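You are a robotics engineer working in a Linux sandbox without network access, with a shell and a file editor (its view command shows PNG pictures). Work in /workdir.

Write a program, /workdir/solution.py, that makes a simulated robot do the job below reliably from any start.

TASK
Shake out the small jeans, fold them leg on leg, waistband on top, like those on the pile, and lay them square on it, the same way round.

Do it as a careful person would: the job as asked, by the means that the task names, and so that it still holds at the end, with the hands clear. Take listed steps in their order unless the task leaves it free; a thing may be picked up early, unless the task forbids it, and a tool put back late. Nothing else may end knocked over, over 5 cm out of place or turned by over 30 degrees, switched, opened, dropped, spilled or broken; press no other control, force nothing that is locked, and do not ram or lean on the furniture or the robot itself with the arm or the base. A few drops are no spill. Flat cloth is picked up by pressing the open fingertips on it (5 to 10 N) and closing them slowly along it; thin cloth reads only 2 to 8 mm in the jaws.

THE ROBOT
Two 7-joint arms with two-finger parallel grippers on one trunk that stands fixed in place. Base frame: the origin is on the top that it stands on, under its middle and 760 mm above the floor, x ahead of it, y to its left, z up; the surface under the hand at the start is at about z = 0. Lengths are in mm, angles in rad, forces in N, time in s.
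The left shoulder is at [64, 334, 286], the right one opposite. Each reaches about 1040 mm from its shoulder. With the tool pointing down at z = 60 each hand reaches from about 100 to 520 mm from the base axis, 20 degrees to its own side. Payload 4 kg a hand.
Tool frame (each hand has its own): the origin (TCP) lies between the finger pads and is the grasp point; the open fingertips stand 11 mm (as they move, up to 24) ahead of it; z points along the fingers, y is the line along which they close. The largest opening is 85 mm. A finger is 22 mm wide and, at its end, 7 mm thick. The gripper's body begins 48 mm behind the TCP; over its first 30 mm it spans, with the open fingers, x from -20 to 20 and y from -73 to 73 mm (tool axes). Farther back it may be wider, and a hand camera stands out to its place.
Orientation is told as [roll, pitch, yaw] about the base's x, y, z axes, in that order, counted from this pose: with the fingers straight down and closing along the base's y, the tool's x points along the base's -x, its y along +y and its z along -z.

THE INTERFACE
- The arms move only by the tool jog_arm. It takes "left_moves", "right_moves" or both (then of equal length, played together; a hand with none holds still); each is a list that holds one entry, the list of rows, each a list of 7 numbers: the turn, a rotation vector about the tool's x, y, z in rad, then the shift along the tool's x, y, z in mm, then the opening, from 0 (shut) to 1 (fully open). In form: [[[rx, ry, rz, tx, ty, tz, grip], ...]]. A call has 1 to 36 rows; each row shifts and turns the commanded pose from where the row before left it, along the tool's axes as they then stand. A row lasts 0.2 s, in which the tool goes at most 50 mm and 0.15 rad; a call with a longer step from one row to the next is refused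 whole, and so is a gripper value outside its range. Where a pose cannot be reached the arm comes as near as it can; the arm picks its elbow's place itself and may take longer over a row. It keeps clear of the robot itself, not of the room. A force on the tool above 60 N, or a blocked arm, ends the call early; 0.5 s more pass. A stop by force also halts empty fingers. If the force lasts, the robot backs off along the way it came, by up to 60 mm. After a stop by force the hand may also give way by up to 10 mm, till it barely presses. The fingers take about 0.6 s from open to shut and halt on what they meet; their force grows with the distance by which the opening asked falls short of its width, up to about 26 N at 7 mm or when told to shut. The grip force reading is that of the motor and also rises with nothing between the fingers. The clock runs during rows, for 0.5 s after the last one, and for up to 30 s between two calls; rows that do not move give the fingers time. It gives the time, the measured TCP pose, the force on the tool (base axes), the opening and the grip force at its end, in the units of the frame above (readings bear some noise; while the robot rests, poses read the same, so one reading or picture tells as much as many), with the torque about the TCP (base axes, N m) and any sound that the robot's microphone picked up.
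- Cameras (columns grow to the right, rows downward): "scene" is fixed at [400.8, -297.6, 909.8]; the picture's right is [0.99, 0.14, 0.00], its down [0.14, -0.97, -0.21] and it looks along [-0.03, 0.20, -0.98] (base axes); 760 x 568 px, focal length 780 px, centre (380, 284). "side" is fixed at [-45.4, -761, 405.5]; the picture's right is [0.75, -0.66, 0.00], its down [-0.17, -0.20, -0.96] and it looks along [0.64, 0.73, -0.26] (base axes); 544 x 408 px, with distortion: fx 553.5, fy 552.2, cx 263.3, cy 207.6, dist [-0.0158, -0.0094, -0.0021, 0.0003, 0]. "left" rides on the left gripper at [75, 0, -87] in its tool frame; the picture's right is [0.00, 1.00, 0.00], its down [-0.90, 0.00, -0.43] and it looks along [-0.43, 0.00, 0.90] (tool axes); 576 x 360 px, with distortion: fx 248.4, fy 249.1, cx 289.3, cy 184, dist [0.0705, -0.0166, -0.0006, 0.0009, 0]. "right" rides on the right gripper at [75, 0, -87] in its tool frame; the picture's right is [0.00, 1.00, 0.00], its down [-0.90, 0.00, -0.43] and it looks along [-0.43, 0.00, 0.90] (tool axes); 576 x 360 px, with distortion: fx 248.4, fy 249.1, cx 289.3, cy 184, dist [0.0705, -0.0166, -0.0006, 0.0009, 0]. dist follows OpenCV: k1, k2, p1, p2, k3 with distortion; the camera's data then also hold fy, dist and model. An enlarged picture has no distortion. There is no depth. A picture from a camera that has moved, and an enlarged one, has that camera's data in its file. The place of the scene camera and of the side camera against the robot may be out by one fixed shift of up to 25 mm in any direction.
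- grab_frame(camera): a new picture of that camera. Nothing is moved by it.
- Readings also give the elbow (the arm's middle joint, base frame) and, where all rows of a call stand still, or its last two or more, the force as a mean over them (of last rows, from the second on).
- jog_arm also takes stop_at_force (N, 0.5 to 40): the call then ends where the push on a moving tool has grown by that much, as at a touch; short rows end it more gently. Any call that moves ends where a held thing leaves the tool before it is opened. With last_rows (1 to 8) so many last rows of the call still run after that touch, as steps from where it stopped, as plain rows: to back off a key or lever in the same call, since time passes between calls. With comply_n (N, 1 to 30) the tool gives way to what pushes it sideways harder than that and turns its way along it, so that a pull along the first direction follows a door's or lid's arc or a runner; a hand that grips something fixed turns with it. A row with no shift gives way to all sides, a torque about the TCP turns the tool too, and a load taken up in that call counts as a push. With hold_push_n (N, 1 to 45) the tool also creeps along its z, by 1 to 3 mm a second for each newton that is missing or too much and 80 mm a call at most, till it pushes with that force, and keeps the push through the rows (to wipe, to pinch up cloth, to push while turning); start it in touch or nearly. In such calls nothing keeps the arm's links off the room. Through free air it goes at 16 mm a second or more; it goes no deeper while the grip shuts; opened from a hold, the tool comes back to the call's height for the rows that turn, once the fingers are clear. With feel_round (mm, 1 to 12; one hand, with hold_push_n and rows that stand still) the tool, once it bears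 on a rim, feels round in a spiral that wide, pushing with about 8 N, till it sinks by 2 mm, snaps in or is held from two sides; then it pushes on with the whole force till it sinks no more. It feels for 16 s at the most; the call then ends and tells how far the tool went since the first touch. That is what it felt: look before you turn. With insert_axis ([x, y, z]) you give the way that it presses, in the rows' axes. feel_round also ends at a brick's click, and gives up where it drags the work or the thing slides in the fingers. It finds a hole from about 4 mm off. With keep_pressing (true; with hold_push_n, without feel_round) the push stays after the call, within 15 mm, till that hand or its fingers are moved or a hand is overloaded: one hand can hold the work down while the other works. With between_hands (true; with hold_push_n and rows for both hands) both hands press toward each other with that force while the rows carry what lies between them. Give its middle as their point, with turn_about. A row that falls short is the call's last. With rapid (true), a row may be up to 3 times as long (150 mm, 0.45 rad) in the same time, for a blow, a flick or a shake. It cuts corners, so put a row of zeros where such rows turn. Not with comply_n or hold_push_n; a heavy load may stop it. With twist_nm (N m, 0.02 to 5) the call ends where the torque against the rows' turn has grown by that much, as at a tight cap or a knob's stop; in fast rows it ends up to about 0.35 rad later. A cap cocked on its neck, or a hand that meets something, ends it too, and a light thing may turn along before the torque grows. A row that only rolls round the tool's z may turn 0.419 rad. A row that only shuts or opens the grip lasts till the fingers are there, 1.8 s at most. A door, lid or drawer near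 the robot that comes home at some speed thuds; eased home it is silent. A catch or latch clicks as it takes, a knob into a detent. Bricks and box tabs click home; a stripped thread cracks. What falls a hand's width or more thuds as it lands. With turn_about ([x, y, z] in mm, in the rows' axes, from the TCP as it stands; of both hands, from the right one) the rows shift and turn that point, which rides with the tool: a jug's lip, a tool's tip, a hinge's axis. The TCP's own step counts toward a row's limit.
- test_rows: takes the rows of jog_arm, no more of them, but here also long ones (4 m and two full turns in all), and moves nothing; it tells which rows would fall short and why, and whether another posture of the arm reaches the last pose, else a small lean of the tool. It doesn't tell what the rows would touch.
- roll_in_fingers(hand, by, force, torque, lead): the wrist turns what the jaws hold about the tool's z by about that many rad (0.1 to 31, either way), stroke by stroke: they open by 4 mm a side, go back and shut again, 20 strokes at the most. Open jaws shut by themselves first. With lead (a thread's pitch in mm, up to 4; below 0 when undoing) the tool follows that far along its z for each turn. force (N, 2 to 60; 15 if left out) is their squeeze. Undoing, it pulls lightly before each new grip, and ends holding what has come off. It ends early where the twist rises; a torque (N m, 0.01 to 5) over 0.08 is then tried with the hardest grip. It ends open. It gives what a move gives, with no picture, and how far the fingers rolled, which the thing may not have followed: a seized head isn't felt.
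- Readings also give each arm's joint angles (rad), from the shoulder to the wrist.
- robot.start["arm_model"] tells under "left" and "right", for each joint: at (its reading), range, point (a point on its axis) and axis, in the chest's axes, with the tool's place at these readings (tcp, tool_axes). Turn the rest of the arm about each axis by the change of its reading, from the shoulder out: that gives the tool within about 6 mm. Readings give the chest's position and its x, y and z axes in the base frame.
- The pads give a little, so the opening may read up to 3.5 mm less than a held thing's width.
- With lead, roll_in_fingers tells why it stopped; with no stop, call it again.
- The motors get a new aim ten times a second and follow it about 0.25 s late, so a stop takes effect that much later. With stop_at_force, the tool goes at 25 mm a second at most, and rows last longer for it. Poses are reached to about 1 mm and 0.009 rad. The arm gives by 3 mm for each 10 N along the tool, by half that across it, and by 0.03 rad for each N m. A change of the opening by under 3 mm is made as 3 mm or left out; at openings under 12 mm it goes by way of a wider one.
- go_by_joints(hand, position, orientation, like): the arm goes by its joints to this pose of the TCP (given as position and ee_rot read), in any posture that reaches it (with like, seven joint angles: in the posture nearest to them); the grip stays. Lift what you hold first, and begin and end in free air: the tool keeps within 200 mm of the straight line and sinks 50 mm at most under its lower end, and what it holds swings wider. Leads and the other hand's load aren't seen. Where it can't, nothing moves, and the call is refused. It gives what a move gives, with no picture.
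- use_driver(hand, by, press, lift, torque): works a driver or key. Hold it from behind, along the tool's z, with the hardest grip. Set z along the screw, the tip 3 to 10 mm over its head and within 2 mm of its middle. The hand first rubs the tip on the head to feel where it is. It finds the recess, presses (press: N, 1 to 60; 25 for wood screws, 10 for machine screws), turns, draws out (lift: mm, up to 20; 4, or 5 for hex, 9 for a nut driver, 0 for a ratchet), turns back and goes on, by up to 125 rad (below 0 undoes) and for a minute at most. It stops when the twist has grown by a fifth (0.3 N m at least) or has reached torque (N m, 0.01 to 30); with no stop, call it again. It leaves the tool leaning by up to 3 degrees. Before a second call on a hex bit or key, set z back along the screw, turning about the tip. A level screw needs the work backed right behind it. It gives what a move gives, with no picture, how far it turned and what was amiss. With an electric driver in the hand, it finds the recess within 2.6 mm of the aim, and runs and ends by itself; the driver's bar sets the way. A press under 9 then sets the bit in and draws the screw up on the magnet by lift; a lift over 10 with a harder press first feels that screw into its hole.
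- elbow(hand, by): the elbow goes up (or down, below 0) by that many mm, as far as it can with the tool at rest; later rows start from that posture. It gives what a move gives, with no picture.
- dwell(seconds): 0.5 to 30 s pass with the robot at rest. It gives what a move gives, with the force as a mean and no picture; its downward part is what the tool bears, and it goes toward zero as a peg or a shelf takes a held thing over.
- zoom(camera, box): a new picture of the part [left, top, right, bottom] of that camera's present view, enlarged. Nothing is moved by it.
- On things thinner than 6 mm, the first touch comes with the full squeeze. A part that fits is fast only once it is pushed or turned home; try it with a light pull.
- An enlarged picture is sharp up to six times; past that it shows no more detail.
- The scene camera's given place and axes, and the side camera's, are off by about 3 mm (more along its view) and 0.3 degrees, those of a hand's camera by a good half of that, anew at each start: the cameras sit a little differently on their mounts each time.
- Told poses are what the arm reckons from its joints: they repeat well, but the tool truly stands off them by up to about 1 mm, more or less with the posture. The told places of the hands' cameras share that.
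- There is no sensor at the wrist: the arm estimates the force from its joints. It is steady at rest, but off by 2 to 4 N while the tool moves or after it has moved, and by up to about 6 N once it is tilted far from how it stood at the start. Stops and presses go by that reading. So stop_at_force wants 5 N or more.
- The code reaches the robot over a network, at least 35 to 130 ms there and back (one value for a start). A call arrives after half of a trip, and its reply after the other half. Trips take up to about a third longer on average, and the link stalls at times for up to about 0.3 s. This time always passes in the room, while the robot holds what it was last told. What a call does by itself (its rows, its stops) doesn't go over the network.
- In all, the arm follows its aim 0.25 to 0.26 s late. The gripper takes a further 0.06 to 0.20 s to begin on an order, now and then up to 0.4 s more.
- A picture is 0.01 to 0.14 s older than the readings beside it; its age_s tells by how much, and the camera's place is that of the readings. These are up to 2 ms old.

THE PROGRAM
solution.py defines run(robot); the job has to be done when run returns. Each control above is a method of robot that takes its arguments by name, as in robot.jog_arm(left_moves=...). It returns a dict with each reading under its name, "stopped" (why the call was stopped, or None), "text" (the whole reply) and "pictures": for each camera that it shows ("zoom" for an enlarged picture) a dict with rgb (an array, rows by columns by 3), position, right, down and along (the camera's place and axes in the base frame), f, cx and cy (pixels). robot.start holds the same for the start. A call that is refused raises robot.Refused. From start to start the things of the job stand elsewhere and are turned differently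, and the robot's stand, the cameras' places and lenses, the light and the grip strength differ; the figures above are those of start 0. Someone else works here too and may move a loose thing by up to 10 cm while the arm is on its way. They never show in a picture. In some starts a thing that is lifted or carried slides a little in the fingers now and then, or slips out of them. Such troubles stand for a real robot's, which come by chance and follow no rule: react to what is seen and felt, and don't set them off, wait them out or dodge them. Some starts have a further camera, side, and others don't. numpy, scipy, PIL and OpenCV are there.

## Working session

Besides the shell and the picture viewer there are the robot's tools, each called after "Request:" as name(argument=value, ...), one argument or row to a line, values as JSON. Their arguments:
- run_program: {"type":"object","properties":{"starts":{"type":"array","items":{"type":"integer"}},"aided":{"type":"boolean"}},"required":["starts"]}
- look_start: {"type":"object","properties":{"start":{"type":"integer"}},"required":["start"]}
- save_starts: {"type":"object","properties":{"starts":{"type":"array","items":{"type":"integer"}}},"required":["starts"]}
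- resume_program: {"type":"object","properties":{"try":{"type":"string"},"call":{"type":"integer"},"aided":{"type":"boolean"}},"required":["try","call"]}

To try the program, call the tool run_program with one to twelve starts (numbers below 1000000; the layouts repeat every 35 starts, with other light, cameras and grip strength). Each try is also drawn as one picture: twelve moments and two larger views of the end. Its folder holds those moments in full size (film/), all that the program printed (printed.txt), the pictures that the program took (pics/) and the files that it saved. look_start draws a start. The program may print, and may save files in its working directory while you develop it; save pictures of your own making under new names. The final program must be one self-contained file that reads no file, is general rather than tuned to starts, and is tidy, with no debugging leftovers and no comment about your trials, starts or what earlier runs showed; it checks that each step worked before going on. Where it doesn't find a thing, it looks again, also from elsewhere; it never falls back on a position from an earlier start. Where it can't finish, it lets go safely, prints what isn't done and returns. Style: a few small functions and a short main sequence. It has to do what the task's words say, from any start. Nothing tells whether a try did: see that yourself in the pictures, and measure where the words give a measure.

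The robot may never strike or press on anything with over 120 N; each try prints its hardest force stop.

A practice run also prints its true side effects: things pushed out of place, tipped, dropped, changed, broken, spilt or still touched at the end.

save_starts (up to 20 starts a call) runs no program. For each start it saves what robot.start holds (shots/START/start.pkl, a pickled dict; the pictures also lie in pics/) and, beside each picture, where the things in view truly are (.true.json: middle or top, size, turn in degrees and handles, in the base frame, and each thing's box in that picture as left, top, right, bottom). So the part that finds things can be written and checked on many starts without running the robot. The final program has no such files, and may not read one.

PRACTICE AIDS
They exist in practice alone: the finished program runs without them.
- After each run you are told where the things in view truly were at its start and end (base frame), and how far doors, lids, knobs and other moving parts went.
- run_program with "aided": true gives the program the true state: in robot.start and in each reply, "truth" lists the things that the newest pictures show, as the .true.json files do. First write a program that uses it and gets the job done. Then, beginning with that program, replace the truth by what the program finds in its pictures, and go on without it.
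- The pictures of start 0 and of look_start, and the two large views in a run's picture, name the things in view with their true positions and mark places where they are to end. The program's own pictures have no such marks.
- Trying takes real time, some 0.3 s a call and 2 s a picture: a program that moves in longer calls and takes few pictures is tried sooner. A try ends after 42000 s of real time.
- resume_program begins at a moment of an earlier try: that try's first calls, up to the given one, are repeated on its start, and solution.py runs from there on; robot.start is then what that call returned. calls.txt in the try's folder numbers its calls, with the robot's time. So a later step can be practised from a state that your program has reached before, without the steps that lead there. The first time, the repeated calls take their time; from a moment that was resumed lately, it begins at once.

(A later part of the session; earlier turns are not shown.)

```bash
cd /workdir; cat src/b_vision.py; cat src/d_dev.py src/e_vary.py src/patch.py; cat /tmp/m4.py; ls keep | tail -30
```

```text
# ---------------------------------------------------------------- vision

CELL, CORNER, SHAPE = 2., np.array([-100., -1100.]), (600, 1000)  # the map of the table
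PLACES = np.moveaxis(np.indices(SHAPE), 0, -1) * CELL + CORNER
FINGERS = np.array([(0, 300), (140, 262), (170, 212), (207, 212), (203, 342), (373, 342), (369, 212),
                    (407, 212), (436, 262), (576, 300), (576, 360), (0, 360)])  # in a hand camera's picture
PILE_TOP = 54.

# along points from the end with the waistband to the other; half holds half the length and half the width.
Pile = namedtuple('Pile', 'centre along half')


def pile_axes(pile):
    return np.array([pile.along, left_of(pile.along)])


def lens(picture):
    matrix = [[picture['f'], 0, picture['cx']], [0, picture.get('fy', picture['f']), picture['cy']], [0, 0, 1]]
    return np.array(matrix, float), np.array(picture.get('dist', np.zeros(5)), float)


def on_level(picture, pixels, z):
    """Where the rays through pixels meet the height z."""
    flat = cv2.undistortPoints(np.reshape(pixels, (-1, 1, 2)).astype(float), *lens(picture))[:, 0]
    rays = flat @ np.array([picture['right'], picture['down']]) + picture['along']
    eye = np.array(picture['position'])
    return eye[:2] + rays[:, :2] * (eye[2] - z) / np.maximum(-rays[:, 2:], .05)


def sample(picture, image, places, z):
    """The values of an image at a grid of places at height z."""
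    axes = np.array([picture['right'], picture['down'], picture['along']])
    local = (raised(places.reshape(-1, 2), z) - picture['position']) @ axes.T
    pixels = cv2.projectPoints(local, np.zeros(3), np.zeros(3), *lens(picture))[0]
    return cv2.remap(image, pixels.reshape(places.shape).astype(np.float32), None, cv2.INTER_LINEAR)


def grid(centre, way, along, across):
    return centre + along[:, None, None] * way + across[:, None] * left_of(way)


def blueness(picture):
    rgb = cv2.GaussianBlur(picture['rgb'].astype(np.float32), (0, 0), .8)
    return (rgb[..., 2] - rgb[..., 0]) / (rgb.sum(-1) + 15)


def denim(picture):
    """Mask of the denim in a hand camera's picture."""
    blue = cv2.fillPoly(blueness(picture), [FINGERS], -1)
    smooth = cv2.blur(blue, (3, 3))
    core = (smooth > max(np.percentile(smooth, 99) - .085, .015)).astype(np.uint8)
    core = cv2.morphologyEx(core, cv2.MORPH_OPEN, np.ones((5, 5), np.uint8))
    core = cv2.morphologyEx(core, cv2.MORPH_CLOSE, np.ones((5, 5), np.uint8))
    return core | (cv2.dilate(core, np.ones((5, 5), np.uint8)) & (blue > -.08))


def paint(chart, outline, value):
    cv2.fillPoly(chart, [np.round((outline - CORNER)[:, ::-1] / CELL).astype(np.int32)], value)


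def patches(pictures, z, pile=None):
    """The patches of denim at height z but for the pile, as the nearest camera sees them: arrays of points, largest first."""
    whole, nearest = np.zeros(SHAPE, np.uint8), np.full(SHAPE, np.inf)
    for picture in pictures:
        chart, eye = np.zeros_like(whole), np.array(picture['position'])
        mask = cv2.resize(denim(picture), None, fx=2, fy=2, interpolation=cv2.INTER_NEAREST)
        for outline in cv2.findContours(mask, cv2.RETR_EXTERNAL, cv2.CHAIN_APPROX_NONE)[0]:
            paint(chart, on_level(picture, outline / 2 - .25, z), 1)
        if pile:
            foot = grid(pile.centre, pile.along, *np.outer(pile.half + 17, (-1, 1))).reshape(-1, 2)
            top = eye[:2] + (foot - eye[:2]) * (eye[2] - z) / (eye[2] - PILE_TOP)
            paint(chart, cv2.convexHull(np.r_[foot, top].astype(np.float32))[:, 0], 0)
        far = distance(PLACES, eye[:2])
        whole, nearest = np.where(far < nearest, chart, whole), np.minimum(far, nearest)
    count, labels, stats, _ = cv2.connectedComponentsWithStats(whole, connectivity=4)
    return sorted((PLACES[labels == n] for n in range(1, count) if stats[n, 4] * CELL ** 2 > 3000), key=len, reverse=True)


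def denim_in(pictures, z, pile=None):
    found = patches(pictures, z, pile)
    check(found, 'the jeans are not in sight')
    return found


def boxed(points):
    """The least rectangle round a patch, as a Pile, and how much of it the patch fills."""
    centre, size, angle = cv2.minAreaRect(points.astype(np.float32))
    along = unit(np.radians(angle + 90 * (size[1] > size[0])))
    box = Pile(np.array(centre), along * np.sign(along[0] + 1e-9), np.sort(size)[::-1] / 2)
    return box, len(points) * CELL ** 2 / (np.prod(size) + 1)


def pile_in(picture):
    """The patch that looks most like a pile of folded jeans, or None."""
    boxes = [boxed(points) for points in patches([picture], PILE_TOP - 14)]
    boxes = [(box, fill) for box, fill in boxes if fill > .85 and 105 < box.half[0] < 165 and 80 < box.half[1] < 130]
    return max(boxes, key=lambda found: found[1])[0] if boxes else None


def stitching(picture, pile, end):
    """How clearly the seam of a waistband shows across one end (+1 or -1) of the pile."""
    places = grid(pile.centre, end * pile.along, pile.half[0] - np.arange(14., 66), np.arange(-10., 70))
    light = np.log(sample(picture, picture['rgb'][..., 2].astype(np.float32), places, PILE_TOP - 8) + 5).mean(1)
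    return (light[:-12] + light[12:] - 2 * light[6:-6]).max()


def loose_end(points):
    """The point of a patch that sticks out most, and the way from there into the patch."""
    rim = cv2.convexHull(points.astype(np.float32))[:, 0].astype(float)
    tip = rim[np.maximum(260 - distance(rim[:, None], points[::7]), 0).sum(1).argmin()]
    return tip, toward(tip, points[distance(points, tip) < 90].mean(0))


def leg_end(points, way):
    """Middle of the end of a band of cloth that runs along way, and its direction there."""
    for _ in range(3):
        depth = (points @ way).max() - points @ way
        check(depth.max() > 60, 'no leg lies in sight')
        near = points[(depth > 35) & (depth < 75)].mean(0)
        behind = points[(depth > 125) & (depth < 165) & (distance(points, near) < 170)]
        if len(behind):
            way = toward(behind.mean(0), near)
    along, across = (points - near) @ way, (points - near) @ left_of(way)
    check((np.abs(across) < 15).any(), 'no leg lies in sight')
    end = along[np.abs(across) < 15].max()
    band = across[(np.abs(along - end + 30) < 8) & (np.abs(across) < 130)]
    return near + end * way + (band.max() + band.min()) / 2 * left_of(way), way


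def waist_edge(points, way):
    """The waistband that ends a patch toward way: its outward normal, its near and its far corner."""
    def length(normal):
        along = points @ normal
        return (along > along.max() - 22).sum() * (1 + normal @ way)

    points = points[points @ way > (points @ way).max() - 160]
    normal = max(unit(heading(way) + np.radians(np.arange(-50, 51, 2))), key=length)
    across = left_of(normal) * np.sign(left_of(normal)[0])
    near, far = [points[np.argmax(points @ (1.3 * normal + side * across))] for side in (-1, 1)]
    return normal, near, far


def spans(points, origin, way, stations):
    """The offsets of a patch's right and left edge from a line, at stations along it."""
    along, across = (points - origin) @ way, (points - origin) @ left_of(way)
    bands = [across[np.abs(along - station) < 5] for station in stations]
    check(all(map(len, bands)), 'the jeans do not lie stretched out')
    return np.array([(band.min(), band.max()) for band in bands])


def bulge(points, near, far):
    """How far the edge of a patch strays from the line between its near and its far corner."""
    return np.abs(spans(points, (near + far) / 2, toward(near, far), np.arange(-90, 91, 15))[:, 1]).max()


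def waist_open(points):
    """Whether a patch ends, toward the pile, in an edge as long and as straight as the waistband."""
    _, near, far = waist_edge(points, Y)
    return 220 < distance(near, far) < 278 and bulge(points, near, far) < 32


def astride(points, spot):
    """The place beside spot where fingers that are open along x both stand best on a patch."""
    places = spot + np.arange(-30, 31, 3)[:, None] * X
    cover = [(distance(points, places[:, None] + side * FULL / 2 * X) < 22).sum(1) for side in (-1, 1)]
    return places[(np.min(cover, 0) - distance(places, spot)).argmax()]


def left_behind(picture, end, way):
    """Whether denim still lies on the table from end on along way, as far as the picture shows that stretch."""
    places = grid(end, way, np.arange(20., 111, 10), np.arange(-50., 51, 10))
    blue = (blueness(picture) > -.06).astype(np.uint8)
    return sample(picture, blue, places, 4).sum() > .4 * sample(picture, np.ones_like(blue), places, 4).sum()


def rumpled(picture, pile):
    """The depth of the shadows that run across the top of the jeans on the pile."""
    places = grid(pile.centre, pile.along, np.arange(-110., 115), np.arange(-55., 35))
    blue = cv2.GaussianBlur(picture['rgb'][..., 2].astype(np.float32), (0, 0), .7)
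    light = np.log(sample(picture, blue, places, PILE_TOP + 48) + 5)
    return np.percentile(cv2.morphologyEx(light, cv2.MORPH_BLACKHAT, np.ones((31, 1), np.uint8))[25:-25], 98)




# ---------------------------------------------------------------- development shim
import sys, os, time, traceback
LOG = None
def log(*a):
    s = ' '.join(str(np.round(x, 1).tolist() if isinstance(x, (np.ndarray, float)) else x) for x in a).replace(', ', ',')
    if LOG: LOG(s)
    else: open('log.txt', 'a').write(s + '\n')
_print = print
def print(*a):
    _print(*a); log('>>>', *a)
def variant(name):
    for i in range(1000):
        try: os.mkdir(f'/workdir/var/{name}_{i}'); return i
        except FileExistsError: pass
class TimeUp(BaseException): pass
SKIP = {'play', '<listcomp>', '<dictcomp>', '<genexpr>', '<lambda>', 'call', 'run', 'real_run', 'fold_and_stack', 'wrapped', 'picture', 'look', 'edges', '<module>', 'extra', 'take', 'through'}
def where():
    f, names = sys._getframe(1), []
    while f:
        if f.f_globals is globals() and f.f_code.co_name not in SKIP: names.append(f.f_code.co_name)
        f = f.f_back
    return '.'.join(names[::-1])
class Spy:
    def __init__(s, robot):
        s.r = robot; s.start = robot.start; s.Refused = robot.Refused; s.n = 0; s.t0 = time.time(); s.arms = None
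    def __getattr__(s, name):
        def call(tag=None, **kw):
            try: r = getattr(s.r, name)(**kw)
            except s.Refused as e: log('REFUSED', name, where(), str(e)[:200]); raise
            s.n += 1
            if name in ('grab_frame', 'zoom'):
                log(f"#{s.n} pic {kw['camera'] if name != 'zoom' else 'zoom'} {tag or where()}")
                for t in r.get('truth') or []:
                    if 'blue' in t['name'] and t != getattr(s, 'last', None):
                        s.last = t; log('    T', str({k: v for k, v in t.items() if k not in ('name', 'box')}).replace('.0,', ',').replace('.0]', ']'))
                return r
            a = s.arms; old, a.now = a.now, r
            log(f"#{s.n} [{r['time_s']:.1f}/{time.time()-s.t0:.0f}] {where()} s{getattr(a,'strain',0):.0f}", *[f"{h[0]}:{np.round(a.pose(h).at).astype(int).tolist()} w{r[h+'_grip_width']} F{np.round(r[h+'_wrist_force']).astype(int).tolist()} L{np.round(np.degrees(a.pose(h).lean)).astype(int).tolist()} Y{np.degrees(a.pose(h).yaw):.0f} E{np.round(r[h+'_elbow']).astype(int).tolist()} q{np.round(r[h+'_joint angles'],1).tolist()}" for h in HANDS], (r['stopped'] or '')[:90], *[f'!!{k}:{v}' for k, v in r.items() if 'reach' in k or 'sound' in k or 'hear' in k])
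            a.now, a.strain = old, 0
            return r
        return call
def extra(arms, tag, *cams):
    for c in cams:
        if c in arms.robot.start['pictures']: arms.robot.grab_frame(tag=tag, camera=c)
def watch(name, before=(), after=(), show=False):
    f = globals()[name]
    def wrapped(*a, **k):
        if before: extra(a[0], 'pre ' + where() + '.' + name, *before)
        out = f(*a, **k)
        if show: log('   =', name, re.sub(r'array|np.float64|\s+', '', re.sub(r'(\.\d\d)\d+', r'\1', repr(out))))
        if after: extra(a[0], 'post ' + where() + '.' + name, *after)
        return out
    globals()[name] = wrapped
for n in 'pile_in loose_end find_tail find_waist find_hems find_fold find_strip left_behind rumpled'.split(): watch(n, show=True)

watch('put_down', before=('scene', 'side'))
_init = Arms.__init__
def init(self, robot): _init(self, robot); robot.arms = self
Arms.__init__ = init
_attempt = fold_and_stack
def cap(arms, more=3600):
    if time.time() - arms.robot.t0 > REAL_CAP + more: raise TimeUp
def fold_and_stack(arms, pile):
    cap(arms, 0)
    return _attempt(arms, pile)
real_run = run
def run(robot):
    v = variant(BATCH) % 12; log('variant', v, vary(v))
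    try: real_run(Spy(robot))
    except TimeUp: print('time up')
    except Exception: print(traceback.format_exc()[-900:])

BATCH, REAL_CAP, MODE, ROUNDS = 'b20', 1e9, 'full', []
def loosen(arms, pile): raise TimeUp
def vary(v): return {}
_find_pile = find_pile
def find_pile(arms, spots):
    global MODE, WAIST_X, WAIST_PART
    pile = _find_pile(arms, spots)
    near = lambda *ps: any(distance(pile.centre, np.array(p)) < 20 for p in ps)
    if near((475, 114), (475, 414), (325, 464)): MODE = 'retry'
    if near((275, 414), (375, 364)): MODE, WAIST_X = 'long', -140
    log('mode', MODE); return pile
_trail = trail
def trail(arms, pile, height):
    if arms.now['time_s'] > 345: raise TimeUp
    _trail(arms, pile, height)
_lay_by_waist = lay_by_waist
def lay_by_waist(arms, pile, again):
    if arms.now['time_s'] > (360 if MODE == 'retry' else 260): raise TimeUp
    _lay_by_waist(arms, pile, again or MODE == 'retry')
def opened(points):
    ROUNDS.append(waist_open(points)); log('   opened', ROUNDS)
    return ROUNDS[-1] and (MODE != 'retry' or len(ROUNDS) > 2)
_fold_legs = fold_legs
def fold_legs(arms, pile):
    if MODE == 'retry': raise TimeUp
    _fold_legs(arms, pile)
_finish = finish
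def finish(arms, touch_up, *details):
    if 'stack' in where(): extra(arms, 'placed', 'right')
    _finish(arms, touch_up, *details)
    extra(arms, 'after ' + re.sub(r'\s+', '', str([d for d in details if np.isscalar(d)])), 'right')
_tidy = tidy
def tidy(arms, pile):
    _tidy(arms, pile); print('tidy ok')
    if MODE == 'full':
        finish(arms, press, pile, -70, 16)
        for side in (X, -X): overhang(arms, pile, side)
for n in 'find_far_leg astride'.split(): watch(n, show=True)
rep("            if waist_open(scan(arms, pile)):","            if opened(scan(arms, pile)):")
rep("[(find_far_leg, 50)] * 2","[(find_far_leg, 50)] * 3")
rep("finish(arms, touch_up, pile, WAIST_X + x)","finish(arms, touch_up, pile, -112 + x)")
rep("    end = on_pile(pile, WAIST_X","    extra(arms, 'hems', 'right')\n    end = on_pile(pile, WAIST_X")
import sys,re,glob,os; sys.path.insert(0,'/workdir/tools')
from lib import *; from sheet import sheet
PL={0:(325,164),1:(475,414),2:(425,464),3:(275,414),4:(275,364),5:(375,364),7:(425,164),8:(325,464),12:(425,64),13:(325,414),20:(325,364),21:(275,314),23:(225,164),25:(475,214),30:(475,114),32:(425,364),34:(375,414)}
for a,bs in {1:(11,14),2:(18,),3:(10,15,16,19,24,27,28,31,33),4:(22,),8:(9,17,26),20:(29,)}.items():
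    for b in bs: PL[b]=PL[a]
def plist(run):
    tags=[(int(m[1]),m[2],m[3]) for m in (re.match(r'#(\d+) pic (\w+) (.*)',l) for l in open(f'/workdir/keep/{run}/log.txt')) if m]
    files=sorted(f for f in glob.glob(f'/workdir/keep/{run}/pics/*.png') if not os.path.basename(f).startswith('000'))
    assert len(tags)==len(files),(len(tags),len(files))
    return [t+(f,) for t,f in zip(tags,files)]
def top(fa,fb,py,z=6,res=2.5):
    a=load(fa); oa=ortho(a,110,680,py-960,py-40,res,z)
    if not fb: return oa[...,::-1].copy()
    b=load(fb); ob=ortho(b,110,680,py-960,py-40,res,z)
    ys=np.arange(py-40,py-960,-res); mid=(a['position'][1]+b['position'][1])/2
    return np.where((ys>mid)[None,:,None],oa,ob)[...,::-1].copy()
if __name__=='__main__':
    ims=[];labs=[]
    for run in sys.argv[2:]:
        s=int(run.split('start')[1]); py=PL[s%35][1]; P=plist(run); last=-9
        for i,(n,cam,tag,f) in enumerate(P):
            if re.search(sys.argv[1],tag) and cam=='left':
                pair=i+1<len(P) and P[i+1][1]=='right' and P[i+1][0]==n+1
                if n-last>2: ims.append(top(f,P[i+1][3] if pair else None,py)); labs.append(f"{s} #{n} {tag.replace('.scan','').replace('.look_along','').split('.')[-1]}")
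                last=n
    sheet(ims,'/workdir/viz/a.png',5,368,labs)
019_start210
019_start211
019_start212
019_start213
019_start214
019_start215
019_start217
019_start218
019_start222
019_start223
020_start1086
020_start1088
020_start1089
020_start1090
020_start1092
020_start1093
020_start1097
020_start1106
020_start1115
```

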